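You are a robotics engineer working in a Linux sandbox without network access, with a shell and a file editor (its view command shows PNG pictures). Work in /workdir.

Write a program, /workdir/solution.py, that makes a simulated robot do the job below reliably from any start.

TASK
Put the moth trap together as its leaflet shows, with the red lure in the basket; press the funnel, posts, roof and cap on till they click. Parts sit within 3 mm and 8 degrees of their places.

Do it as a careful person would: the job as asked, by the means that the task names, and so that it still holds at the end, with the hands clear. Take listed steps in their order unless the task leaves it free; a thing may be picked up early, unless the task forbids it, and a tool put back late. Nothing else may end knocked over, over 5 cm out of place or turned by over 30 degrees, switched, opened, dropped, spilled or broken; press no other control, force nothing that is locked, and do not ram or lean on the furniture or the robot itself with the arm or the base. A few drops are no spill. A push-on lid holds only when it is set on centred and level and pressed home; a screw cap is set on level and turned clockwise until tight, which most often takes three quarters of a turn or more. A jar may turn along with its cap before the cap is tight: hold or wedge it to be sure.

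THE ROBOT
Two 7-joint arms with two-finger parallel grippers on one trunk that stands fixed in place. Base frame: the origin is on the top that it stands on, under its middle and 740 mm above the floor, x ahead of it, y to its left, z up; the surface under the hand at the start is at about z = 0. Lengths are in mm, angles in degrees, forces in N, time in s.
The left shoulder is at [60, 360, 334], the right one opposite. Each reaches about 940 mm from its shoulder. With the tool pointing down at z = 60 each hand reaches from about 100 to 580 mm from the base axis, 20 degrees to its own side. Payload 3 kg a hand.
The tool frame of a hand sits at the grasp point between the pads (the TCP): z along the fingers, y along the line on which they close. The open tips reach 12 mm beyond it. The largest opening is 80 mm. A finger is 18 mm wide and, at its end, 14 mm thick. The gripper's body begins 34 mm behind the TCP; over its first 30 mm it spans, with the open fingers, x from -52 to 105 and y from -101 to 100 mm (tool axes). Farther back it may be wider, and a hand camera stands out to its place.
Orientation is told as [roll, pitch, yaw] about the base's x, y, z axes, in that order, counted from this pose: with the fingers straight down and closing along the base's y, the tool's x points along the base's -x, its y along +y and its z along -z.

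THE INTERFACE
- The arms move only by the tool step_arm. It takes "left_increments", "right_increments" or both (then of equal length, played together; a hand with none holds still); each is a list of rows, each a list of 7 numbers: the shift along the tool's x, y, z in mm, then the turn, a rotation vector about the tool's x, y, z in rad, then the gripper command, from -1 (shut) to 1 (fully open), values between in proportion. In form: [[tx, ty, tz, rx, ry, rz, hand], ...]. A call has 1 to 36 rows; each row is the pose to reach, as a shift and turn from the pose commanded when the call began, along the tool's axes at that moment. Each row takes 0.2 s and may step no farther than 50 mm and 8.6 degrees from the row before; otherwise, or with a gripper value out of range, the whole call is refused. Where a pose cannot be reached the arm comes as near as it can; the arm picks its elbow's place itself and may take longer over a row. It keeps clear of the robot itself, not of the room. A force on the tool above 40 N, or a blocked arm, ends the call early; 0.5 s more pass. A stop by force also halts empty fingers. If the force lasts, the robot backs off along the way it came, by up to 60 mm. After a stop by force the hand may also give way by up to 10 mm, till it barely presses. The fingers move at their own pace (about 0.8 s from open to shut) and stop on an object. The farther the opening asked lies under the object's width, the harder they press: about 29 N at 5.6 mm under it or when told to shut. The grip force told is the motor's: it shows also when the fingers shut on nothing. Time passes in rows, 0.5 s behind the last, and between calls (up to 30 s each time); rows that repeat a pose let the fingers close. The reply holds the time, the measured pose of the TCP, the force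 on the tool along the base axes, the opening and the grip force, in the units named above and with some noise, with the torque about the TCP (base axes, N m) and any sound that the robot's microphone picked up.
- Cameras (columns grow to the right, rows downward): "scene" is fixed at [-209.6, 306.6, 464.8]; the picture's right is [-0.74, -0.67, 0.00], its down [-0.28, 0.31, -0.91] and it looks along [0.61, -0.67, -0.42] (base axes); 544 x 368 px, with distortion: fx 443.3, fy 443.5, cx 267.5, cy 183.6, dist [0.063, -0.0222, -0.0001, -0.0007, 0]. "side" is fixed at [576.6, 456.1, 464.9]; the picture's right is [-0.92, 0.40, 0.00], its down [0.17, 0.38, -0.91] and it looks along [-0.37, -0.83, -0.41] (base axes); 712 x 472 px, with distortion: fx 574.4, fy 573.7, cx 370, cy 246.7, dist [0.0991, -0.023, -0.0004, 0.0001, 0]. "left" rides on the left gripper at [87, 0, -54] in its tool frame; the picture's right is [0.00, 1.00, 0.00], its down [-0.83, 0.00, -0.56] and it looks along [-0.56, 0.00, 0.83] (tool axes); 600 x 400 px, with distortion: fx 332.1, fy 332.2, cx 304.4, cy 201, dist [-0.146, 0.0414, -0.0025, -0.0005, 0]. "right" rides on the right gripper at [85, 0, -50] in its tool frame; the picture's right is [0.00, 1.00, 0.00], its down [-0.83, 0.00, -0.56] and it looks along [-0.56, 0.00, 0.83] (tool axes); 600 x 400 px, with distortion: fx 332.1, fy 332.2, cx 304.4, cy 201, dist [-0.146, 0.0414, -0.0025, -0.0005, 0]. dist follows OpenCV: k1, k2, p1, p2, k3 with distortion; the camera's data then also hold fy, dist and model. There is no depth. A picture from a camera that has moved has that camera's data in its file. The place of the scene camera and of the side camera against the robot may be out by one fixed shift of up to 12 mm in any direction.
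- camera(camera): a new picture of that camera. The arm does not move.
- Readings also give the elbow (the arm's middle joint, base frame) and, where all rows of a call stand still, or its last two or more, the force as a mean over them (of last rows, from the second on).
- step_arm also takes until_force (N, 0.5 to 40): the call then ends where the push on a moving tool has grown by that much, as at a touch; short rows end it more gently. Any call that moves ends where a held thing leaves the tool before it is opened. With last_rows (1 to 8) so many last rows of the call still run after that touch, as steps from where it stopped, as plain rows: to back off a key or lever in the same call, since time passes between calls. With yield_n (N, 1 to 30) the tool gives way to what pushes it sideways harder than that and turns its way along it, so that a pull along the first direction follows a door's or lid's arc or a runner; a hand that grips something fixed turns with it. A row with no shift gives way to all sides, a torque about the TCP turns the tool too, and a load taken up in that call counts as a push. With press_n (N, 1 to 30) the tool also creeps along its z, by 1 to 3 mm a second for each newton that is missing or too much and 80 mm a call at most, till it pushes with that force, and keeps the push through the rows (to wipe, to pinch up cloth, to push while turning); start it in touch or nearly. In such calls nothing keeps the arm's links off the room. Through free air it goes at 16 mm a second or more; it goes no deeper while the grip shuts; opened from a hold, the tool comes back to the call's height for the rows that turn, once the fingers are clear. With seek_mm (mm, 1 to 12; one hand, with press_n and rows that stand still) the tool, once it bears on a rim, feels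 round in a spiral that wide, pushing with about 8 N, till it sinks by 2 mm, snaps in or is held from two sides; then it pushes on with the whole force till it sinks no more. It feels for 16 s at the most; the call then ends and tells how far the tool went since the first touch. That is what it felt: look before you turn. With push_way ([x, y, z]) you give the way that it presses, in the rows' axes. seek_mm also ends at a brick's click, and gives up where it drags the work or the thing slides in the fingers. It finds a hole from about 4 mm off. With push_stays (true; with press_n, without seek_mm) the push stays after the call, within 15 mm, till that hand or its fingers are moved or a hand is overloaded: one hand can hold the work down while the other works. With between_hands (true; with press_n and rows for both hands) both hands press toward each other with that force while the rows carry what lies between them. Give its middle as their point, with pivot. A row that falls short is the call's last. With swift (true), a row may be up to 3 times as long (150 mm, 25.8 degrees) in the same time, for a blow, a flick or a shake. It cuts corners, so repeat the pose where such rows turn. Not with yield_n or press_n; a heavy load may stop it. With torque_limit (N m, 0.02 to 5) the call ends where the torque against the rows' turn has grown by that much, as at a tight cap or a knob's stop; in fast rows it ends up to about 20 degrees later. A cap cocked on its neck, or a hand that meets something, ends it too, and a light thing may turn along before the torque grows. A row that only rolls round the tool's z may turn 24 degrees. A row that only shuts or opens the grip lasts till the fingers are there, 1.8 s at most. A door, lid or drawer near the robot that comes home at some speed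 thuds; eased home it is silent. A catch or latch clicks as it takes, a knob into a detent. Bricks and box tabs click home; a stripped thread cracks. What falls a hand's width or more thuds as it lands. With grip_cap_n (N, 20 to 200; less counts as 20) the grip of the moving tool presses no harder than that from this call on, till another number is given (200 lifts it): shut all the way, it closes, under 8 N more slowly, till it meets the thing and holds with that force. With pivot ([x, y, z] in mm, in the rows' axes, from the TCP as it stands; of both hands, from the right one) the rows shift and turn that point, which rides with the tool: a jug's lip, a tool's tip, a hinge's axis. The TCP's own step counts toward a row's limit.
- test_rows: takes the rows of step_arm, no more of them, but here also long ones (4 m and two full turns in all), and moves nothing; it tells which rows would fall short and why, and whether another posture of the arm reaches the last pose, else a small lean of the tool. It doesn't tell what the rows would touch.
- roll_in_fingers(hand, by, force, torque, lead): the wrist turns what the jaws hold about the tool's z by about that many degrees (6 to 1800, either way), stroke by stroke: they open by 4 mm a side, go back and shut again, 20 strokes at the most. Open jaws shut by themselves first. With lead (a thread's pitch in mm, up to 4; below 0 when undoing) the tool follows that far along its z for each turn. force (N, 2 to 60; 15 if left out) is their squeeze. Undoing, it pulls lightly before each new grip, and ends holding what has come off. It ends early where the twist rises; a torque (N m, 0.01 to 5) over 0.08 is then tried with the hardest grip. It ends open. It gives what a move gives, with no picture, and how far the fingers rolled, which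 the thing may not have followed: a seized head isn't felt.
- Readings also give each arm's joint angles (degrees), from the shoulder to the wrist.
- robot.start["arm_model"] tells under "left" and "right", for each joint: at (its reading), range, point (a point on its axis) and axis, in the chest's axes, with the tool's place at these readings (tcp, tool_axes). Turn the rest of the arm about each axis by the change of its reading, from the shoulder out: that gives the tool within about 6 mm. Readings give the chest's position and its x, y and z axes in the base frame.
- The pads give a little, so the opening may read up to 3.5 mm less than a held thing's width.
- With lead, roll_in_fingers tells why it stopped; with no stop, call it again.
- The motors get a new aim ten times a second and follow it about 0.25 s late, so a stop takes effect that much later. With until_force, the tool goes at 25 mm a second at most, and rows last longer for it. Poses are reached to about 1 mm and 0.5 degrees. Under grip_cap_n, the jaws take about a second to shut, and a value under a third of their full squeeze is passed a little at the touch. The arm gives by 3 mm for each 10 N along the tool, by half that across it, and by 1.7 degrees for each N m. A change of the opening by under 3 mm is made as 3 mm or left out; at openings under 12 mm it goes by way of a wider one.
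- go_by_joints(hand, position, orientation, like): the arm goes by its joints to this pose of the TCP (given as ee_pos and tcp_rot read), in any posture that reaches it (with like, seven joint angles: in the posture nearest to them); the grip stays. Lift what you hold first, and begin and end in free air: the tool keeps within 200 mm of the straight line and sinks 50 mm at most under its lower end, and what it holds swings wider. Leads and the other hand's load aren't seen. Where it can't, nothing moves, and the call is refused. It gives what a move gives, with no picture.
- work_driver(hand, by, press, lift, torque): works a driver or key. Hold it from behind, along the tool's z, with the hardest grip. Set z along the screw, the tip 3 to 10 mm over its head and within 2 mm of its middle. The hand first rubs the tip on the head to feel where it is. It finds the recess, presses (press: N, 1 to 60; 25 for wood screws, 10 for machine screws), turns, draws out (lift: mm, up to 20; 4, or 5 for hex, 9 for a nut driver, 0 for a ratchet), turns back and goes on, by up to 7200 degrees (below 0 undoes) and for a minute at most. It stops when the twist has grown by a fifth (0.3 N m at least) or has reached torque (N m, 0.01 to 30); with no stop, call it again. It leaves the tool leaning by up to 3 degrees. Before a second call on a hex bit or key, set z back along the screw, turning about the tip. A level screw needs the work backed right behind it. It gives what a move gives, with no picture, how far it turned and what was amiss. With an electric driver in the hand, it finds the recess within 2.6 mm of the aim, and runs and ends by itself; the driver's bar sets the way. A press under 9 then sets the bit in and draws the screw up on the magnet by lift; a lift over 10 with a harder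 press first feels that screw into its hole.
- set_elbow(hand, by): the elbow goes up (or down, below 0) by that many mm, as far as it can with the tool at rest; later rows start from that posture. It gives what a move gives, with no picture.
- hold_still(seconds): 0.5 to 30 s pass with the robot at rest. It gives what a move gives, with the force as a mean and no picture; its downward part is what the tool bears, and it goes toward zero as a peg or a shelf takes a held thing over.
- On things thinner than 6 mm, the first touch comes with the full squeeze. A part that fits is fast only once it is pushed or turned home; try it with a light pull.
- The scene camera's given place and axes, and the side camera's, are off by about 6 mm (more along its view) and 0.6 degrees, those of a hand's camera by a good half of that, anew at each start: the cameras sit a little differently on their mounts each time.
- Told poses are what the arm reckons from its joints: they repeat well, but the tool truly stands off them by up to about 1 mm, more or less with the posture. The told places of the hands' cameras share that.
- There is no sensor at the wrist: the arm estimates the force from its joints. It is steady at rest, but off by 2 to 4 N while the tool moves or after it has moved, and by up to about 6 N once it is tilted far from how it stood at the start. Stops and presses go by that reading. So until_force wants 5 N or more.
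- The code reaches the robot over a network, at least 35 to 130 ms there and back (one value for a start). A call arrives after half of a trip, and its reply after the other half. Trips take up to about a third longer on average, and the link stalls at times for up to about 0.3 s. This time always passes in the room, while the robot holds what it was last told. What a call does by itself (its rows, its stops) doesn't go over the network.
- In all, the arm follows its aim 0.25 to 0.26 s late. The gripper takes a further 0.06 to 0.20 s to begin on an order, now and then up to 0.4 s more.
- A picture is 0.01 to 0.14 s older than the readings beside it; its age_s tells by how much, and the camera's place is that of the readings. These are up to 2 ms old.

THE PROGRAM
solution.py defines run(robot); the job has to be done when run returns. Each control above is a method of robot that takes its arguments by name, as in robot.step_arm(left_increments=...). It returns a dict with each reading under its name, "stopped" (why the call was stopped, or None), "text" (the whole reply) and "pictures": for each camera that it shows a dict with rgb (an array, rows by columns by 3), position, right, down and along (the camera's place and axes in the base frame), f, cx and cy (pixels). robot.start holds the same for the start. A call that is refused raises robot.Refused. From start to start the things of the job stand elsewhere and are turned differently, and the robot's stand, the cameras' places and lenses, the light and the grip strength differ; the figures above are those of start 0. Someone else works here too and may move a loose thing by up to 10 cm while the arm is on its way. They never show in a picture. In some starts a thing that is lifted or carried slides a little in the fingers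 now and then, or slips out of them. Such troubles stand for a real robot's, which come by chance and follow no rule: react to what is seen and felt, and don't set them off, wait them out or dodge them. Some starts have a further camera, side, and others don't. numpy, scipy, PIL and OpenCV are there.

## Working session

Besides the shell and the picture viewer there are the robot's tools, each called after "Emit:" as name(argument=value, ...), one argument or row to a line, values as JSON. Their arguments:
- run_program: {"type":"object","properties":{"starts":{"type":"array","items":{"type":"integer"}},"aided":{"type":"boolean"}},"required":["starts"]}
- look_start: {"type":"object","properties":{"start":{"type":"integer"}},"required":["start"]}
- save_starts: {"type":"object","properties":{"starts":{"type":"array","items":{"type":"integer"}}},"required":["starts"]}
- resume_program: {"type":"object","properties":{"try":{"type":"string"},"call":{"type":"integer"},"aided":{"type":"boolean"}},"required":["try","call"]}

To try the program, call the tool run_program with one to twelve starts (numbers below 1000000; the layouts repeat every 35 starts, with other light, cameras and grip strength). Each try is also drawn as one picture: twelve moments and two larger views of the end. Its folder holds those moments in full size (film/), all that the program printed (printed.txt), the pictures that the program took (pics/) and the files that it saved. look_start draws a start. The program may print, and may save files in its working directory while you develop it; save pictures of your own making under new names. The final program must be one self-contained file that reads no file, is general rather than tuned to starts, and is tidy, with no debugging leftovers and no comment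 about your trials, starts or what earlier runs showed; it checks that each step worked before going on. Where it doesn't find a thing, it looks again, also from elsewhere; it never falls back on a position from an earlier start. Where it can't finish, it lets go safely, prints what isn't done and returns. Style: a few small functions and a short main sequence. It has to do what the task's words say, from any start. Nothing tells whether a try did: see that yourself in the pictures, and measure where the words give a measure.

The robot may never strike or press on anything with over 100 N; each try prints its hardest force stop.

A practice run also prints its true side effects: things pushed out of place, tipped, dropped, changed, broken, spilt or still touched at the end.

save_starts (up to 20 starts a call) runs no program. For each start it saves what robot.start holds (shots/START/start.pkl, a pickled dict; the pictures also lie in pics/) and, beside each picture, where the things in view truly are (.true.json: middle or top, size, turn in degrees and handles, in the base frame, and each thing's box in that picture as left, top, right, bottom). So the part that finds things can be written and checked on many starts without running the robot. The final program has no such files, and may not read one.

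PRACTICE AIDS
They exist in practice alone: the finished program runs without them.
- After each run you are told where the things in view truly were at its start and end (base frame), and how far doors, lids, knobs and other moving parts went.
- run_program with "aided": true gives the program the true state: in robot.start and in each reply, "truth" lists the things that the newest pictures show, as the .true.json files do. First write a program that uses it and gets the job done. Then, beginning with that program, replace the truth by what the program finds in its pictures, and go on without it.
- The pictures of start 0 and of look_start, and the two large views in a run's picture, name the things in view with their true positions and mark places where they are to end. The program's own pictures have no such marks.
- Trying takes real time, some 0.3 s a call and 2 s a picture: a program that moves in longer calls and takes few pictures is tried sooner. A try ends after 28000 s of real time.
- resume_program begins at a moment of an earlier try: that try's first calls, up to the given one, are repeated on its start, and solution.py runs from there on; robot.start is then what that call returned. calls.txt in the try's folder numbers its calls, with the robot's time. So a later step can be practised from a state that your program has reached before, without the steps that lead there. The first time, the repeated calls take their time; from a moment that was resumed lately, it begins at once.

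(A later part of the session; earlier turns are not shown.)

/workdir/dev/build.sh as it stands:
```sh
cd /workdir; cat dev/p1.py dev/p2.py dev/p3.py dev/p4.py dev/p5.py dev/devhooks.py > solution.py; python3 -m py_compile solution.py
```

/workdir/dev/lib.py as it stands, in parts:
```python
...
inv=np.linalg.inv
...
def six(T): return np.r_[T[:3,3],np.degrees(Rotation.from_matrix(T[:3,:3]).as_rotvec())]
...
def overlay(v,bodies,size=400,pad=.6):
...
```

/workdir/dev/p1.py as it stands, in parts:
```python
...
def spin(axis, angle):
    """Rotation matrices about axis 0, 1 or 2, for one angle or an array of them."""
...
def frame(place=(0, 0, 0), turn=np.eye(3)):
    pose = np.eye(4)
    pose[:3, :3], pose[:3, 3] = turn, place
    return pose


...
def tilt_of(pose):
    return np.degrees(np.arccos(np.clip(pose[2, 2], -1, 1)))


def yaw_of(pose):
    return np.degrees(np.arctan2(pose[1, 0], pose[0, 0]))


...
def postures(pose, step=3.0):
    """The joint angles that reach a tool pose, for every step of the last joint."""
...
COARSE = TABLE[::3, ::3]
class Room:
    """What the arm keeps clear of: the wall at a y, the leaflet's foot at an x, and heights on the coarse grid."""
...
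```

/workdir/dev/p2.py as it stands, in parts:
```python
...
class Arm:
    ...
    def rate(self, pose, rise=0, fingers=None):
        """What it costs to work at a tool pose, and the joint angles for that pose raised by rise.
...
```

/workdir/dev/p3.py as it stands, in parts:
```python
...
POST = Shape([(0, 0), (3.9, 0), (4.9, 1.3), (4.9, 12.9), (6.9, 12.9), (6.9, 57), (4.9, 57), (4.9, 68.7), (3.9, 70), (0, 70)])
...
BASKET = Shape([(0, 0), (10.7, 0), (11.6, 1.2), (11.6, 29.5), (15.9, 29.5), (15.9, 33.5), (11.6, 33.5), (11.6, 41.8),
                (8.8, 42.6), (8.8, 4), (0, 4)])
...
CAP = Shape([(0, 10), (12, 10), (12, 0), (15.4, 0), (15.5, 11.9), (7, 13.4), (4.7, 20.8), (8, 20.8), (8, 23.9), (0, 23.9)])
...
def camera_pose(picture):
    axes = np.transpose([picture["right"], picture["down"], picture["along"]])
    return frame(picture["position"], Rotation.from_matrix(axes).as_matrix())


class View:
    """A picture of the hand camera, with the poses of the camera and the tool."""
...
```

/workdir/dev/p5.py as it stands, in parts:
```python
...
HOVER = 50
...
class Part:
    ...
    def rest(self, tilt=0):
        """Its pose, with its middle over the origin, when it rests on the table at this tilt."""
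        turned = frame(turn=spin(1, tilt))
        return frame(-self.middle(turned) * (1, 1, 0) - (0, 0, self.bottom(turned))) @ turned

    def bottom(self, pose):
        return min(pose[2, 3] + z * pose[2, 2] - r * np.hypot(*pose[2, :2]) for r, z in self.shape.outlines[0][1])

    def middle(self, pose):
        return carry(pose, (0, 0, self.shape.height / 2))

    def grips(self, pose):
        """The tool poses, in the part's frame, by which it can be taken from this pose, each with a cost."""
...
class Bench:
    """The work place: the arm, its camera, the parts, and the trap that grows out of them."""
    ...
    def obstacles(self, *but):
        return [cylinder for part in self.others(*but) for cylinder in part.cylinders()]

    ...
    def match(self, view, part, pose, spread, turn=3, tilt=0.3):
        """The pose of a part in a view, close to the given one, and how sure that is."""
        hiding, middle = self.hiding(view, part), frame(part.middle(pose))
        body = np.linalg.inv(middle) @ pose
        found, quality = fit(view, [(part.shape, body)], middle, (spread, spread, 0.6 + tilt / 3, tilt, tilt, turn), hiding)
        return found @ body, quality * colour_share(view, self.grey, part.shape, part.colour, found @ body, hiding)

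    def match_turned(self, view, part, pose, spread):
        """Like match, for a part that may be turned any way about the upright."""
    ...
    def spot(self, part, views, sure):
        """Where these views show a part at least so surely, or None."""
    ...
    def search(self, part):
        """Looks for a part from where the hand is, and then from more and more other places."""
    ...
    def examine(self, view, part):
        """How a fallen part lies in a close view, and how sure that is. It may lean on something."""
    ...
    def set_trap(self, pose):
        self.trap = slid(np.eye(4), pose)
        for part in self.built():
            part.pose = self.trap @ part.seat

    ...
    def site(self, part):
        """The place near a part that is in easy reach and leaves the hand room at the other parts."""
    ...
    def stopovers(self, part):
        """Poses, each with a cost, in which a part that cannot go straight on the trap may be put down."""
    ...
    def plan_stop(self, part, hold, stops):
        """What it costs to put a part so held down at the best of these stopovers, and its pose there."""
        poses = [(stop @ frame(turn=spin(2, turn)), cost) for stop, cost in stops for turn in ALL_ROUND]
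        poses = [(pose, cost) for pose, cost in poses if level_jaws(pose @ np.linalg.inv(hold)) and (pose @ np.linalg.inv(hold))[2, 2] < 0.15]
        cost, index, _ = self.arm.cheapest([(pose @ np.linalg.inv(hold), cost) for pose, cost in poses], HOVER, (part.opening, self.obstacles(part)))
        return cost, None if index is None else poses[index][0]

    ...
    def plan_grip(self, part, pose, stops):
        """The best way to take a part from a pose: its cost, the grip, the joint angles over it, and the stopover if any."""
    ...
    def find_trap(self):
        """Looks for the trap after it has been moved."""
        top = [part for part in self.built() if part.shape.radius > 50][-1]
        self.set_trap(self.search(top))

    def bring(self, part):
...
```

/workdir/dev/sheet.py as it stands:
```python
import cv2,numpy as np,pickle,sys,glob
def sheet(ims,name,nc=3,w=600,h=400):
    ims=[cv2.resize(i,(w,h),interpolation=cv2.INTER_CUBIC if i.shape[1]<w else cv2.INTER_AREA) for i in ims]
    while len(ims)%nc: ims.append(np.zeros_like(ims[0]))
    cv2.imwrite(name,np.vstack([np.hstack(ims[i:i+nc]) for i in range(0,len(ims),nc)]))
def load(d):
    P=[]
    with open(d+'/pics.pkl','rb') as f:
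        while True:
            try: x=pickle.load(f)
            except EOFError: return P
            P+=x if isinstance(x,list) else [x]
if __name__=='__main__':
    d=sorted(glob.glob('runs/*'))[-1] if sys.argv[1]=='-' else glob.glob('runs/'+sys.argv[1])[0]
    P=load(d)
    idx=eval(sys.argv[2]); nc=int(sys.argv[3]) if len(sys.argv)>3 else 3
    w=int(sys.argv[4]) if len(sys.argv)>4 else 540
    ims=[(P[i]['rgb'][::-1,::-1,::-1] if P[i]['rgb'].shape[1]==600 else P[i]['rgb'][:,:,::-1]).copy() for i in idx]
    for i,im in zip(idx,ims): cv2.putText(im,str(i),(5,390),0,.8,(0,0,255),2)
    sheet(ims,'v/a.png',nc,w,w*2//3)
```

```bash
        return self.foot() < part.rim - 3

    def press_on_top(self, part, height):
        """Presses a part that sits at a height over its seat down with the fingertips."""
        arm, wide = self.arm, part.shape is FUNNEL
        arm.open_to(80 if wide else 8 if part.shape is ROOF else 0)
        yaws = [yaw + skew for yaw in (0, 180) for skew in (-30, 0, 30)] if wide else ALL_ROUND
        goals = [tool_pose((0, 0, (29.9 if wide else part.shape.height) + 12), yaw) for yaw in yaws]
        index = arm.approach([(part.pose @ goal, 0) for goal in goals], HOVER)
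        if self.see_trap(self.look(), 2) is None:
            return
        arm.step(raised(part.pose @ goals[index], height + 8), pace=6, until_force=8)
        arm.step(raised(part.pose @ goals[index], -3), pace=2, until_force=6)
        for force in (12, 20, 27, 32, 32):
            if not arm.clicked():
                arm.press(force)
        self.rise(arm.pose)

    def mount_part(self, part):
        """Takes a part a step nearer to its seat: fetches it and puts it on, or presses it. Tells whether it is home."""
        if part.pose is None or np.linalg.norm((part.pose - self.trap @ part.seat)[:2, 3]) > 10:
            stop = self.take(part)
            if stop is not None:
                self.set_down(part, stop)
                return False
            self.insert(part)
            self.let_go(part)
        height = self.height_over_seat(part)
        if height is None:
            part.pose, part.fallen = None, True
        elif height < 2.5 and (self.arm.clicked() or not part.clicks):
            return True
        else:
            self.press_on_top(part, max(height, 0))
        return False

    def persist(self, step, part):
        """Repeats a step until it tells that it has worked, also after the part got out of the fingers."""
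        for _ in range(9):
            try:
                if step(part):
                    return
            except Lost as why:
                print("Again, as", why)
                self.let_go(part)
                part.fallen = True
                if self.trap is None or np.linalg.norm((part.pose - self.trap @ part.seat)[:2, 3]) > 10:
                    part.pose = None
        raise Trouble("the %s does not get home" % part.name)

    def stand_back(self):
        """Puts down what is still held and takes the hand away."""
        try:
            if self.held:
                self.set_down(self.held, self.held.pose)
        except Lost:
            self.let_go(self.held)
        self.arm.approach([(tool_pose(*outlook), 0) for outlook in OUTLOOKS])


def colour_share(view, grey, shape, colour, pose, hiding):
    """How much of a body at this pose has its colour in the view, where seven tenths count as all."""
    if colour == "white":
        colour = "neutral"
    points = np.random.default_rng(0).uniform((-1, -1, 0), 1, (3000, 3)) * (shape.radius, shape.radius, shape.height)
    points = carry(pose, points[shape.holds(points)][:150])
    pixels = np.int32(view.project(points[view.shows(points, [(Fingers(view.opening), view.tool), *hiding])]))
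    return min(1, likeness(view, grey, colour)[pixels[:, 1], pixels[:, 0]].sum() / (0.7 * len(pixels) + 1))


def run(robot):
    bench = Bench(robot)
    WATCH(bench)  #dev
    left = list(bench.parts)
    try:
        park_left_arm(robot)
        bench.survey()
        while left:
            LOG("=====", left[0].name)  #dev
            bench.persist(bench.mount_part if bench.built() else bench.stand_bucket, left[0])
            left.pop(0)
        print("The trap is together.")
    except Trouble as why:
        print("Not done, as %s. Still to go on: %s." % (why, ", ".join(part.name for part in left)))
    try:
        bench.stand_back()
    except Trouble as why:
        print("Not clear of the work:", why)
EOF
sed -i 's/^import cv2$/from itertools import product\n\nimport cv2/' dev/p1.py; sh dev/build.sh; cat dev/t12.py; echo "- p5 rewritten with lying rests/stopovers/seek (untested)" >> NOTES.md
```

```text
===== second post
   125.4 follow<step<open_to [202.1 -34.8 187.7] [-0.5 23.8 15.3] F [-1.3 -1.1 -1.1] o 36.0 g 0.0 [ 52  -9   8 151  20  58  30]
   plan 24.0 (array([ 0. ,  0. , 52.7,  0. , 48. ,  0. ]), array([  5.,   2.,  16., 160.,  15.,  66.,   7.]))
   128.8 swing<travel<take [243.1 -30.6 180.7] [ 2.4 28.8  7.2] F [-2.2 -0.3  0.5] o 36.0 g 0.0 [ 48  -4   4 147  26  59  28]
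   130.8 swing<travel<take [ 235.2 -251.4  106.3] [-0.5 48.3  1.2] F [-1.4 -0.4  1.4] o 36.0 g 0.2 [  4   2  16 160  15  66   7]
     pic 27 t224
   close second post 0.0 [ -5.3 -10.1   0.1  -0.1  -0.1   0.4]
     pic 28 t225
   spot second post [(0.38, 237, -250)]
   plan 24.0 (array([ 0. ,  0. , 53. , -4.7, 35.8, 14.5]), array([ 33.,  -7.,  -7., 166.,   9.,  56.,   7.]))
   134.8 swing<travel<take [ 237.4 -249.4  106.4] [-0.5 36.3 11.3] F [-1.9 -1.9  0.4] o 36.0 g 0.0 [ 31  -6  -6 166   9  56   7]
     pic 29 t232
# offline planning study: python3 dev/t12.py mode layouts
from lib import *
import lib,re,pickle
lib.TRACE=lambda *a:None; lib.LOG=lambda *a:None
class R: start=pickle.load(open('shots/0/start.pkl','rb'))
def layouts():
    for blk in open('truth_all.txt').read().split('== ')[1:]:
        P={}
        for l in blk.split('\n')[1:]:
            m=re.match(r'\s+(.*?) \[(.*?)\] \[.*?\] ([-\d.]+)',l)
            if m: P.setdefault(m.group(1),[]).append((np.array(eval(m.group(2)),float),float(m.group(3))))
        yield int(blk.split()[0]),P
TN={'bucket':'trap bucket','funnel':'trap funnel','roof':'trap roof','basket':'lure basket','red lure':'red lure','first post':'roof post','second post':'roof post','cap':'basket cap'}
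def bench_of(P):
    b=Bench(R); posts=sorted(P['roof post'],key=lambda p:-p[0][0]); px,py=posts[1][0][:2]
    for q in b.parts:
        c,y=posts[q.name=='second post'] if q.shape is POST else P[TN[q.name]][0]
        q.pose=frame((c[0],c[1],4*(q.shape is POST)),spin(2,y))
    x,y,_=np.moveaxis(COARSE,2,0); H=np.zeros(x.shape)
    H[(np.abs(x-(px+66))<55)&(np.abs(y-(py+435))<28)]=50; H[np.hypot(x-px-41,y-py-435)<28]=120; H[np.hypot(x-px-66,y-py-620)<62]=210; H[(np.abs(x-px-26)<42)&(np.abs(y-py)<18)]=20
    b.arm.room=Room(py-285,px+233,H); b.arm.q=np.array([30.,0,0,140,0,45,0]); return b
if __name__=='__main__':
  for n,P in layouts():
    if len(sys.argv)>2 and n not in eval(sys.argv[2]): continue
    t0=time.time(); b=bench_of(P); bk=b.parts[0]; old=bk.pose[:3,3].copy(); out=[]
    if sys.argv[1]=='site':
        site=b.site(); 
        if np.linalg.norm(site-old)>1:
            c,g,q,_=b.plan_grip(bk); out.append('buc %.0f%s'%(c,'F'*int(abs(q[4])>90))); bk.pose=frame(site)
    out.insert(0,'sp %.0f %.0f'%(b.spare[0],b.spare.max())) if sys.argv[1]=='site' else 0; bk.mounted=True; b.set_trap(bk.pose)
    for part in b.parts[1:]:
        b.arm.opening=min(80,part.width+22)
        c,g,q,pc=b.plan_grip(part)
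        out.append('%s %s'%(part.name[:3],'NONE' if q is None else '%3.0f+%-3.0f p%-2.0f%s'%(c,pc,180-tilt_of(g),'F' if abs(q[4])>90 else ' ')))
        part.mounted=True; b.set_trap(b.trap)
    print('%2d'%n,old[:2].astype(int),'->',bk.pose[:2,3].astype(int),'|'.join(out),'%.0fs'%(time.time()-t0),flush=True)
```

```bash
cd /workdir && python3 - <<'EOF'
s=open('dev/p5.py').read()
s=s.replace('''        self.set_trap(self.search(top))
''','''        pose = self.search(top)
        self.set_trap(pose if pose[:2, 0] @ self.trap[:2, 0] > 0 else pose @ frame(turn=spin(2, 180)))
''')
open('dev/p5.py','w').write(s)
s=open('dev/t12.py').read()
a=s.index("    if sys.argv[1]=='site':"); b=s.index("    print('%2d'%n")
s=s[:a]+'''    site=b.site(bk)
    if np.linalg.norm(site[:3,3]-old)>12:
        c,g,q,_=b.plan_grip(bk,bk.pose,[(site,0)]); out.append('buc %.0f%s'%(c,'NONE' if q is None else 'F'*int(abs(q[4])>90))); bk.pose=site
    bk.placed=True; b.set_trap(bk.pose)
    for part in b.parts[1:]:
        b.arm.opening=part.opening
        c,g,q,_=b.plan_grip(part,part.pose,[])
        out.append('%s %s'%(part.name[:3],'NONE' if q is None else '%3.0f p%-2.0f%s'%(c,180-tilt_of(g),'F' if abs(q[4])>90 else ' ')))
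        part.placed=True; b.set_trap(b.trap)
'''+s[b:]
open('dev/t12.py','w').write(s)
EOF
export OMP_NUM_THREADS=1; (python3 dev/t12.py site "range(0,18)" > v/o1.txt 2>&1 &  python3 dev/t12.py site "range(18,35)" > v/o2.txt 2>&1; wait); cat v/o1.txt v/o2.txt
```

```text
 0 [ 241 -199] -> [ 360 -440] buc 14|fun   7 p0  |fir  16 p24 |sec  23 p36 |roo  10 p12 |bas  10 p12 |red  10 p12 |cap  43 p24  18s
 1 [ 329 -187] -> [ 369 -170] buc 8|fun  23 p36 |fir  24 p24 |sec  28 p48 |roo   5 p0  |bas  20 p36 |red  13 p24 |cap  19 p36  16s
 2 [ 307 -203] -> [ 387 -197] buc 9|fun   7 p0  |fir  24 p24 |sec  27 p36 |roo   5 p0  |bas  46 p60 |red  21 p36 |cap  29 p48  15s
 3 [ 409 -207] -> [ 423 -188] buc 3|fun  16 p12 |fir  18 p12 |sec  21 p36 |roo   4 p0  |bas   8 p12 |red  25 p48 |cap  16 p0   16s
 4 [ 317 -159] -> [ 288 -116] buc 8|fun   5 p0  |fir  16 p12 |sec  23 p36 |roo   9 p0  |bas  10 p12 |red   8 p12 |cap  29 p48  17s
 5 [252 -55] -> [252 -55] fun  32 p48 |fir  17 p24 |sec  20 p36 |roo   5 p0  |bas   9 p12 |red  18 p36 |cap   5 p0   13s
 6 [ 374 -164] -> [ 414 -143] buc 3|fun   6 p0  |fir  17 p12 |sec  18 p24 |roo   5 p0  |bas  12 p12 |red   9 p12 |cap  19 p36  18s
 7 [ 182 -161] -> [ 243 -116] buc 16|fun  13 p12 |fir  21 p36 |sec  26 p48 |roo  17 p36 |bas  13 p24 |red  18 p36 |cap  13 p12  18s
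 8 [ 341 -143] -> [ 306 -107] buc 6|fun   7 p0  |fir  16 p12 |sec  21 p36 |roo   5 p0  |bas   9 p12 |red   4 p0  |cap  10 p12  17s
 9 [ 241 -343] -> [ 315 -170] buc 29|fun  20 p36 |fir  16 p12 |sec  21 p24 |roo  12 p12 |bas  34 p48 |red   9 p12 |cap   9 p12  16s
10 [ 388 -151] -> [ 405 -134] buc 4|fun  10 p12 |fir  14 p12 |sec  17 p24 |roo   4 p0  |bas  25 p48 |red   9 p12 |cap  12 p12  16s
11 [ 169 -180] -> [216  82] buc 22|fun  16 p24 |fir  14 p12 |sec  17 p24 |roo   5 p0  |bas   9 p12 |red  15 p24 |cap   7 p0   16s
12 [ 204 -224] -> [ 288 -125] buc 24|fun   9 p12 |fir  15 p12 |sec  23 p36 |roo  10 p12 |bas   8 p12 |red   9 p12 |cap   9 p12  16s
13 [ 337 -145] -> [ 306 -116] buc 6|fun   7 p0  |fir  17 p24 |sec  24 p36 |roo   6 p0  |bas   5 p0  |red  10 p12 |cap   7 p0   18s
14 [ 294 -440] -> [ 387 -422] buc 16|fun   6 p0  |fir  18 p24 |sec  21 p36 |roo   9 p0  |bas  22 p48 |red  10 p12 |cap   8 p0   17s
15 [ 309 -150] -> [ 378 -125] buc 8|fun   4 p0  |fir  16 p12 |sec  17 p24 |roo   6 p0  |bas  25 p24 |red   8 p12 |cap  65 p24  18s
16 [ 426 -153] -> [ 426 -153] fun   9 p12 |fir  14 p12 |sec  16 p24 |roo   4 p0  |bas  17 p24 |red  19 p36 |cap   9 p12  14s
17 [ 211 -136] -> [216 -80] buc 11|fun   9 p0  |fir  17 p24 |sec  24 p48 |roo  12 p12 |bas  18 p36 |red   9 p12 |cap   9 p12  18s
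18 [ 318 -191] -> [288 -98] buc 8|fun  12 p0  |fir  17 p24 |sec  21 p36 |roo  11 p12 |bas  14 p24 |red  41 p36 |cap   6 p0   18s
19 [ 412 -377] -> [216   1] buc 7|fun  25 p24 |fir  13 p12 |sec  17 p24 |roo  10 p0  |bas  28 p48 |red   5 p0  |cap   5 p0   17s
20 [ 339 -357] -> [ 396 -359] buc 9|fun   5 p0  |fir  17 p24 |sec  21 p36 |roo   9 p12 |bas  14 p24 |red  14 p24 |cap   9 p12  17s
21 [ 372 -400] -> [ 288 -116] buc 9|fun  11 p0  |fir  16 p12 |sec  23 p36 |roo   9 p0  |bas   9 p12 |red   9 p12 |cap  26 p36  17s
22 [ 426 -231] -> [ 414 -350] buc 5|fun  10 p12 |fir  17 p24 |sec  20 p24 |roo   6 p0  |bas  17 p36 |red  17 p36 |cap  33 p36  17s
23 [ 258 -380] -> [261  46] buc 25|fun  25 p24 |fir  13 p12 |sec  18 p24 |roo   5 p0  |bas   8 p12 |red   9 p12 |cap  13 p24  16s
24 [ 214 -136] -> [ 270 -107] buc 11|fun   6 p0  |fir  14 p12 |sec  22 p36 |roo   9 p12 |bas   8 p12 |red   9 p12 |cap  18 p24  17s
25 [ 323 -263] -> [ 432 -233] buc 10|fun   9 p12 |fir  17 p24 |sec  21 p36 |roo   4 p0  |bas  13 p12 |red  22 p48 |cap  45 p48  16s
26 [ 266 -340] -> [ 369 -395] buc 21|fun   7 p0  |fir  14 p12 |sec  20 p24 |roo  10 p12 |bas  15 p24 |red  15 p24 |cap  19 p12  16s
27 [ 339 -390] -> [ 396 -368] buc 10|fun   6 p0  |fir  16 p24 |sec  22 p36 |roo   8 p0  |bas  18 p36 |red  28 p48 |cap  29 p48  16s
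28 [ 430 -243] -> [ 414 -143] buc 3|fun  10 p12 |fir  17 p24 |sec  21 p36 |roo   5 p0  |bas   9 p12 |red  22 p48 |cap  10 p12  16s
29 [ 336 -383] -> [ 396 -377] buc 10|fun   5 p0  |fir  16 p12 |sec  20 p24 |roo   8 p0  |bas  17 p36 |red  34 p48 |cap   9 p0   16s
30 [ 329 -145] -> [198 -71] buc 9|fun   9 p0  |fir  13 p12 |sec  18 p24 |roo  10 p12 |bas  23 p36 |red   9 p12 |cap  12 p12  18s
31 [ 231 -206] -> [ 342 -494] buc 18|fun  10 p12 |fir  21 p36 |sec  32 p48 |roo  10 p12 |bas  24 p48 |red  23 p36 |cap  10 p12  17s
32 [ 396 -216] -> [198   1] buc 5|fun  42 p48 |fir  20 p36 |sec  26 p48 |roo   6 p0  |bas  32 p48 |red  33 p36 |cap  18 p36  17s
33 [ 351 -148] -> [ 396 -107] buc 4|fun  17 p24 |fir  14 p12 |sec  17 p24 |roo   5 p0  |bas  23 p48 |red  10 p12 |cap   9 p12  17s
34 [ 342 -211] -> [ 387 -188] buc 8|fun  11 p12 |fir  24 p24 |sec  27 p36 |roo   5 p0  |bas  15 p12 |red  37 p60 |cap  10 p0   17s
```

```bash
cd /workdir && cat > dev/off.py <<'EOF'
# rebuild a Bench from a logged picture
from lib import *
import lib,pickle
lib.TRACE=lambda *a:None
class R: start=pickle.load(open('/workdir/shots/0/start.pkl','rb'))
def bench_at(p):
    b=Bench(R); b.mount,b.told_mount,b.grey,b.trap,b.hold=p['mount'],p['told'],p['grey'],p['trap'],p['hold']
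    for q,(n,pose,placed,seat) in zip(b.parts,p['state']): q.pose,q.placed=pose,placed
    b.held=next((q for q in b.parts if q.name==p['held']),None); b.arm.room.wall,b.arm.room.leaflet=p['room']; b.arm.room=Room(*p['room'],np.zeros(COARSE.shape[:2])); b.arm.q=p['q']; b.arm.opening=p['opening']
    return b
def view_of(p):
    tool=camera_pose(p)@inv(p['told']); return View(p,tool@p['mount'],tool,p['opening'])
def part_of(b,n): return next(q for q in b.parts if q.name.startswith(n))
EOF
cat > dev/t14.py <<'EOF'
from off import *
P=load('runs/013_start122'); p=P[27]; b=bench_at(p); v=view_of(p); q=part_of(b,'second')
T,s=b.match_turned(v,q,q.pose,4); print(s,six(inv(q.pose)@T)); ims=[overlay(v,[(POST,q.pose)],400,1.2),overlay(v,[(POST,T)],400,1.2)]
P=load('runs/013_start118')
for i in (58,60,61):
    p=P[i]; b=bench_at(p); v=view_of(p); q=part_of(b,'cap'); q.fallen=True; t0=time.time()
    T=b.spot(q,[v],.27); print([ (t['centre'],t['yaw'],t['tilt']) for t in p['truth'] if 'cap' in t['name']], q.middle(T), yaw_of(T), time.time()-t0)
    q.pose=T; T,s=b.examine(v,q); print(q.middle(T),yaw_of(T),time.time()-t0); ims.append(overlay(v,[(CAP,T)]))
q.pose=T; t0=time.time(); st=b.stopovers(q); pl=b.plan_grip(q,T,st); print(time.time()-t0)
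P=load('runs/011_start16'); print(len(P))
p=P[-1]; b=bench_at(p); q=part_of(b,'basket'); q.fallen=True; b.held=None
for i in range(len(P)-12,len(P)):
    p=P[i]; tr=[(t['centre'],t['tilt']) for t in p['truth'] if t['name']=='lure basket']
    if tr and tr[0][1]>50:
        v=view_of(p); T=b.spot(q,[v],.27); print(i,tr)
        if T is not None: ims.append(overlay(v,[(BASKET,T)]))
sheet(ims,'v/a.png',4,400,400)
EOF
python3 dev/t14.py
```

```text
0.0 [ -5.28 -10.06  -0.01  -0.03  -0.05  -0.02]
   spot cap [(0.32, 454, -273, 0, 0), (0.31, 457, -283, 24, 180), (0.27, 450, -282, 19, 122), (0.24, 456, -277, 16, 90), (0.17, 456, -288, 0, 0)]
[([457.0, -270.0, 13.0], -63.0, 122)] [ 454.03 -272.82   11.95] 0.5566281031800416 5.856619358062744
   examine [(0, 0.33), (0, 0.31), (90, 0.43), (122, 0.54), (180, 0.32)] lean 124 0.58
[ 456.51 -268.77   13.12] -116.52768585684134 7.979475736618042
   spot cap [(0.51, 452, -278, 19, 122), (0.34, 453, -275, 24, 180), (0.3, 449, -278, 16, 90), (0.26, 459, -269, 0, 0)]
[([457.0, -270.0, 13.0], -63.0, 122)] [ 457.18 -269.44   13.12] -118.33930847592045 7.05419921875
   examine [(122, 0.53), (0, 0.26), (90, 0.33), (122, 0.53), (180, 0.33)] lean 122 0.55
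[ 457.32 -269.37   13.12] -118.48334599747693 9.51541256904602
   spot cap [(0.49, 453, -278, 19, 122), (0.29, 460, -273, 16, 90), (0.27, 453, -276, 24, 180), (0.23, 472, -263, 0, 0), (0.21, 466, -259, 19, 122)]
[([457.0, -270.0, 13.0], -63.0, 122)] [ 458.23 -269.13   13.12] -119.44543849915001 7.140557289123535
   examine [(122, 0.49), (0, 0.28), (90, 0.3), (122, 0.49), (180, 0.26)] lean 123 0.53
[ 458.16 -269.18   13.12] -119.48028148033175 9.671330690383911
   plan inf
0.22387313842773438
47
   spot basket [(0.21, 368, -251, 12, 82), (0.19, 353, -277, 12, 82), (0.17, 368, -273, 12, 82), (0.17, 349, -243, 0, 0), (0.15, 339, -276, 12, 82)]
43 [([495.0, -90.0, 14.0], 84)]
   spot basket [(0.22, 367, -250, 12, 82), (0.18, 354, -277, 12, 82), (0.17, 348, -243, 0, 0), (0.17, 368, -272, 12, 82), (0.13, 329, -277, 0, 0)]
44 [([495.0, -90.0, 14.0], 84)]
   spot basket [(0.35, 503, -128, 161, 82), (0.32, 504, -139, 161, 82), (0.28, 500, -200, 12, 82), (0.28, 519, -29, 43, 180), (0.28, 526, 161, 43, 180)]
45 [([495.0, -90.0, 14.0], 84)]
   spot basket [(0.36, 68, -278, 43, 180), (0.36, 37, -279, 12, 82), (0.33, 34, -472, 0, 0), (0.32, 461, -81, 150, 0), (0.32, -17, 71, 12, 82)]
46 [([495.0, -90.0, 14.0], 84)]
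```

View /workdir/v/a.png

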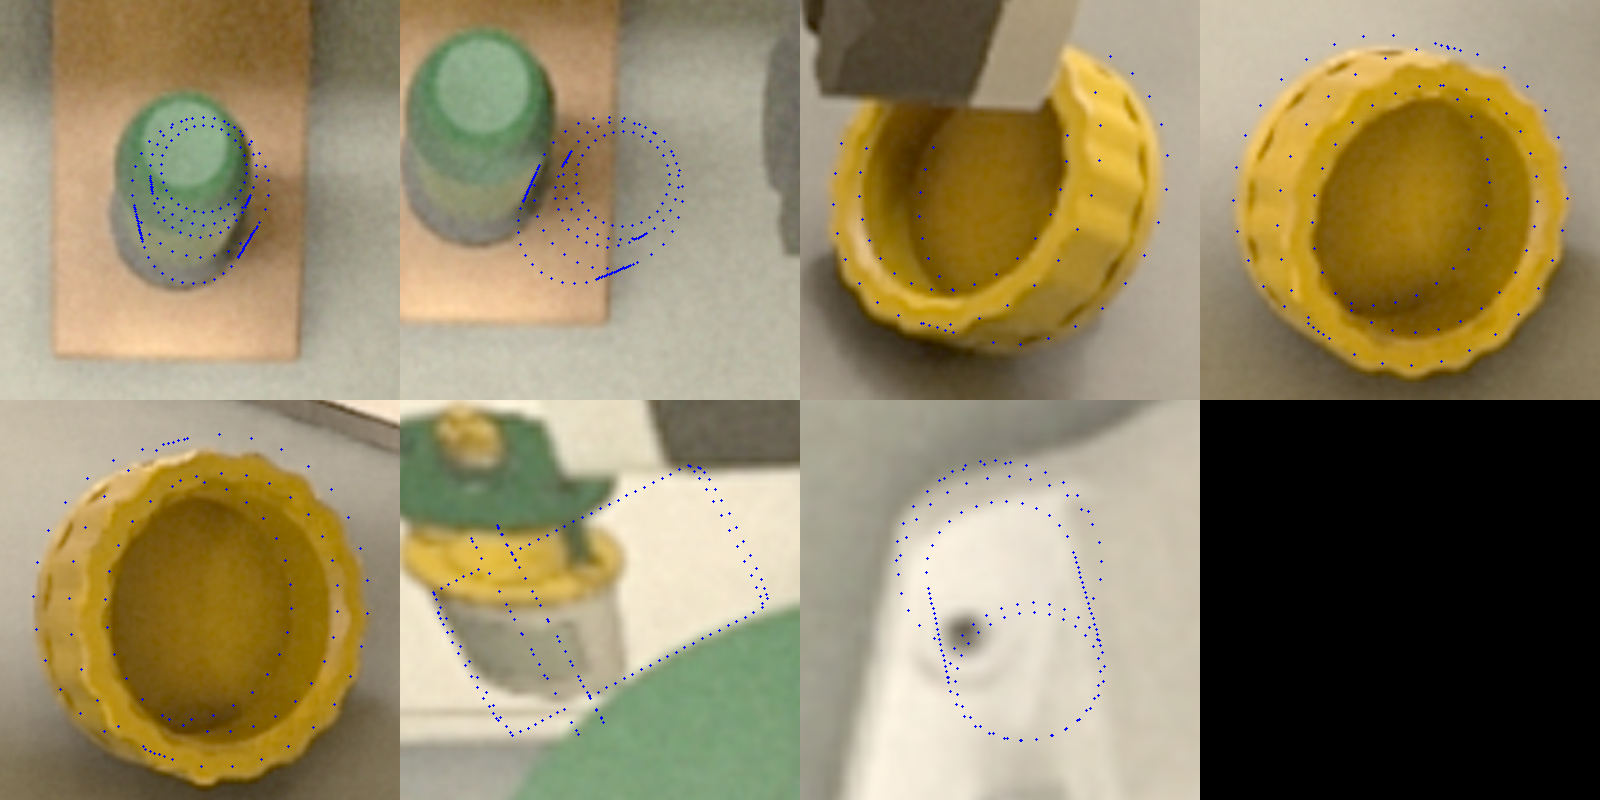

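```bash
cd /workdir && python3 - <<'EOF'
import glob,re,collections,numpy as np
D=collections.defaultdict(list)
for f in glob.glob('runs/01[23]*/log.txt'):
    if '118' in f: continue
    for l in open(f):
        m=re.match(r'   close ([a-z ]+) ([\d.]+)',l)
        if m: D[m.group(1)].append(float(m.group(2)))
for k,v in D.items(): print(k,len(v),sorted(v)[:8],np.median(v))
EOF
cat > dev/t15.py <<'EOF'
from off import *
P=load('runs/013_start118')
p=P[60]; b=bench_at(p); v=view_of(p); q=part_of(b,'cap'); q.fallen=True
T=q.pose=frame((457.3,-269.4,0),spin(2,-118.4))@q.rest(122)
print(T, q.bottom(T))
for g,c in q.grips(T):
    tool=T@g; lo=postures(tool)
    print(round(180-tilt_of(g)), round(180-tilt_of(tool)), tool[:3,3], 'cam up' if tool[2,0]>0 else 'cam down', len(lo), b.arm.rate(tool,HOVER,(q.opening,b.obstacles(q)))[0], b.arm.why)
st=b.stopovers(q); print([s[0][:3,3] for s in st])
for g,c in q.grips(T):
    if (T@g)[2,0]>0: print(round(180-tilt_of(g)),[ (b.plan_stop(q,inv(g),[s])[0],b.arm.why) for s in st])
EOF
python3 dev/t15.py
```

```text
bucket 43 [0.15, 0.42, 0.45, 0.47, 0.47, 0.48, 0.48, 0.48] 0.55
funnel 49 [0.14, 0.53, 0.54, 0.55, 0.55, 0.55, 0.55, 0.56] 0.6
first post 36 [0.37, 0.39, 0.4, 0.41, 0.41, 0.42, 0.42, 0.43] 0.475
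second post 31 [0.0, 0.41, 0.43, 0.44, 0.44, 0.45, 0.46, 0.46] 0.49
roof 29 [0.48, 0.49, 0.5, 0.5, 0.5, 0.5, 0.51, 0.51] 0.52
basket 26 [0.08, 0.28, 0.32, 0.34, 0.36, 0.42, 0.43, 0.43] 0.475
red lure 23 [0.62, 0.62, 0.63, 0.65, 0.67, 0.68, 0.68, 0.69] 0.74
cap 21 [0.0, 0.53, 0.54, 0.55, 0.56, 0.56, 0.57, 0.57] 0.58
[[   0.25    0.88   -0.4   462.12]
 [   0.47   -0.48   -0.75 -260.49]
 [  -0.85    0.     -0.53   19.45]
 [   0.      0.      0.      1.  ]] -1.7763568394002505e-15
180 58 [ 460.91 -262.72   17.86] cam down 25 inf (np.float64(-49.18384009798307), np.float64(0.4760194181256092))
168 46 [ 460.91 -262.72   17.86] cam down 30 inf (np.float64(-28.88689835971766), np.float64(0.48940388720190825))
156 34 [ 460.91 -262.72   17.86] cam down 31 inf (np.float64(-17.090244934460202), np.float64(0.48221557439655477))
144 22 [ 460.91 -262.72   17.86] cam down 37 inf (np.float64(-9.018185968662953), np.float64(0.41341568696664854))
132 10 [ 460.91 -262.72   17.86] cam down 40 81.6287140083343 (np.float64(-2.7876171942093677), np.float64(0.30051701281191645))
120 2 [ 460.91 -262.72   17.86] cam up 84 55.64227182459264 (np.float64(2.545837961910749), np.float64(0.21239796439860154))
108 14 [ 460.91 -262.72   17.86] cam up 143 38.08825639164367 (np.float64(6.749081916617559), np.float64(0.17428000737786328))
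96 26 [ 458.62 -266.95   17.04] cam up 213 28.63877037085847 (np.float64(11.316427226454053), np.float64(0.12000939208292602))
84 38 [ 458.06 -267.99   17.9 ] cam up 204 29.777407183674068 (np.float64(13.651421315102645), np.float64(0.3041015544746165))
72 50 [ 457.43 -269.16   17.77] cam up 220 33.86039934055295 (np.float64(10.617084932764193), np.float64(0.4103294371237132))
180 58 [ 460.91 -262.72   17.86] cam up 49 inf (np.float64(-40.70223036932425), np.float64(0.4760194181256092))
72 50 [ 457.43 -269.16   17.77] cam down 216 inf (np.float64(-35.593482543796036), np.float64(0.41032943712371356))
84 38 [ 458.06 -267.99   17.9 ] cam down 204 inf (np.float64(-13.959068295705322), np.float64(0.3041015544746167))
96 26 [ 458.62 -266.95   17.04] cam down 221 42.89779916690156 (np.float64(7.0325255877606025), np.float64(0.12000939208292598))
108 14 [ 460.91 -262.72   17.86] cam down 161 37.595563129393526 (np.float64(6.749081916617456), np.float64(0.22065100395891457))
120 2 [ 460.91 -262.72   17.86] cam down 94 44.45600777882768 (np.float64(2.545837961910749), np.float64(0.22508751790584972))
132 10 [ 460.91 -262.72   17.86] cam up 59 69.8069182076977 (np.float64(-2.7876171942094707), np.float64(0.3005170128119161))
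144 22 [ 460.91 -262.72   17.86] cam up 60 inf (np.float64(-9.018185968662852), np.float64(0.4135532715437641))
156 34 [ 460.91 -262.72   17.86] cam up 55 inf (np.float64(-17.0902449344601), np.float64(0.48221557439655455))
168 46 [ 460.91 -262.72   17.86] cam up 54 inf (np.float64(-28.88689835971766), np.float64(0.48940388720190825))
[array([ 414., -269.,    0.]), array([ 331.6 , -152.73,  149.8 ]), array([282.56, -74.89, 149.8 ])]
120 [(inf, (np.float64(-28.88689835971766), np.float64(0.48940388720190825))), (inf, (np.float64(-28.88689835971766), np.float64(0.48940388720190825))), (inf, (np.float64(-28.88689835971766), np.float64(0.48940388720190825)))]
108 [(inf, (np.float64(-28.88689835971766), np.float64(0.48940388720190825))), (inf, (np.float64(-28.88689835971766), np.float64(0.48940388720190825))), (inf, (np.float64(-28.88689835971766), np.float64(0.48940388720190825)))]
96 [(inf, (np.float64(-109.07501909007145), np.float64(0.4950098770156495))), (np.float64(89.59935355161579), (np.float64(-33.08555996930574), np.float64(0.11336665310748997))), (np.float64(93.90816449621856), (np.float64(-20.804456784808462), np.float64(0.3811105828114352)))]
84 [(inf, (np.float64(-96.40350934646435), np.float64(0.4619154266991742))), (np.float64(67.39251275127846), (np.float64(-18.776852058072862), np.float64(0.30490923632933836))), (np.float64(66.80972322988254), (np.float64(-8.96619128468695), np.float64(0.20246093122052436)))]
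72 [(inf, (np.float64(-79.56465394880391), np.float64(0.44869206401059886))), (np.float64(62.25733670787953), (np.float64(-8.258023385729075), np.float64(0.32787543518106205))), (np.float64(63.9264336542946), (np.float64(0.2026761022791277), np.float64(0.2957155479010912)))]
180 [(inf, (np.float64(0.2026761022791277), np.float64(0.2957155479010912))), (inf, (np.float64(0.2026761022791277), np.float64(0.2957155479010912))), (inf, (np.float64(0.2026761022791277), np.float64(0.2957155479010912)))]
132 [(inf, (np.float64(0.2026761022791277), np.float64(0.2957155479010912))), (inf, (np.float64(0.2026761022791277), np.float64(0.2957155479010912))), (inf, (np.float64(0.2026761022791277), np.float64(0.2957155479010912)))]
144 [(inf, (np.float64(0.2026761022791277), np.float64(0.2957155479010912))), (inf, (np.float64(0.2026761022791277), np.float64(0.2957155479010912))), (inf, (np.float64(0.2026761022791277), np.float64(0.2957155479010912)))]
156 [(inf, (np.float64(0.2026761022791277), np.float64(0.2957155479010912))), (inf, (np.float64(0.2026761022791277), np.float64(0.2957155479010912))), (inf, (np.float64(0.2026761022791277), np.float64(0.2957155479010912)))]
168 [(inf, (np.float64(0.2026761022791277), np.float64(0.2957155479010912))), (inf, (np.float64(0.2026761022791277), np.float64(0.2957155479010912))), (inf, (np.float64(0.2026761022791277), np.float64(0.2957155479010912)))]
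```

```bash
cd /workdir && wc -l dev/*.py && cat dev/build.sh
```

```text
    76 dev/base.py
    37 dev/devhooks.py
    85 dev/e1.py
    15 dev/e2.py
    88 dev/geo.py
   140 dev/geo2.py
    15 dev/ins.py
    33 dev/kin.py
    11 dev/kin0.py
    31 dev/lib.py
    17 dev/m1.py
    13 dev/off.py
   190 dev/p1.py
   181 dev/p2.py
   166 dev/p3.py
    90 dev/p4.py
   620 dev/p5.py
   480 dev/p5_old.py
    20 dev/sheet.py
     9 dev/sl.py
    12 dev/t1.py
    22 dev/t10.py
    21 dev/t11.py
    35 dev/t12.py
    31 dev/t13.py
    17 dev/t14.py
    11 dev/t15.py
     9 dev/t2.py
    15 dev/t3.py
     7 dev/t4.py
    12 dev/t5.py
    19 dev/t6.py
    15 dev/t7.py
    19 dev/t8.py
    17 dev/t9.py
     7 dev/z.py
  2586 total
cd /workdir; cat dev/p1.py dev/p2.py dev/p3.py dev/p4.py dev/p5.py dev/devhooks.py > solution.py; python3 -m py_compile solution.py
```

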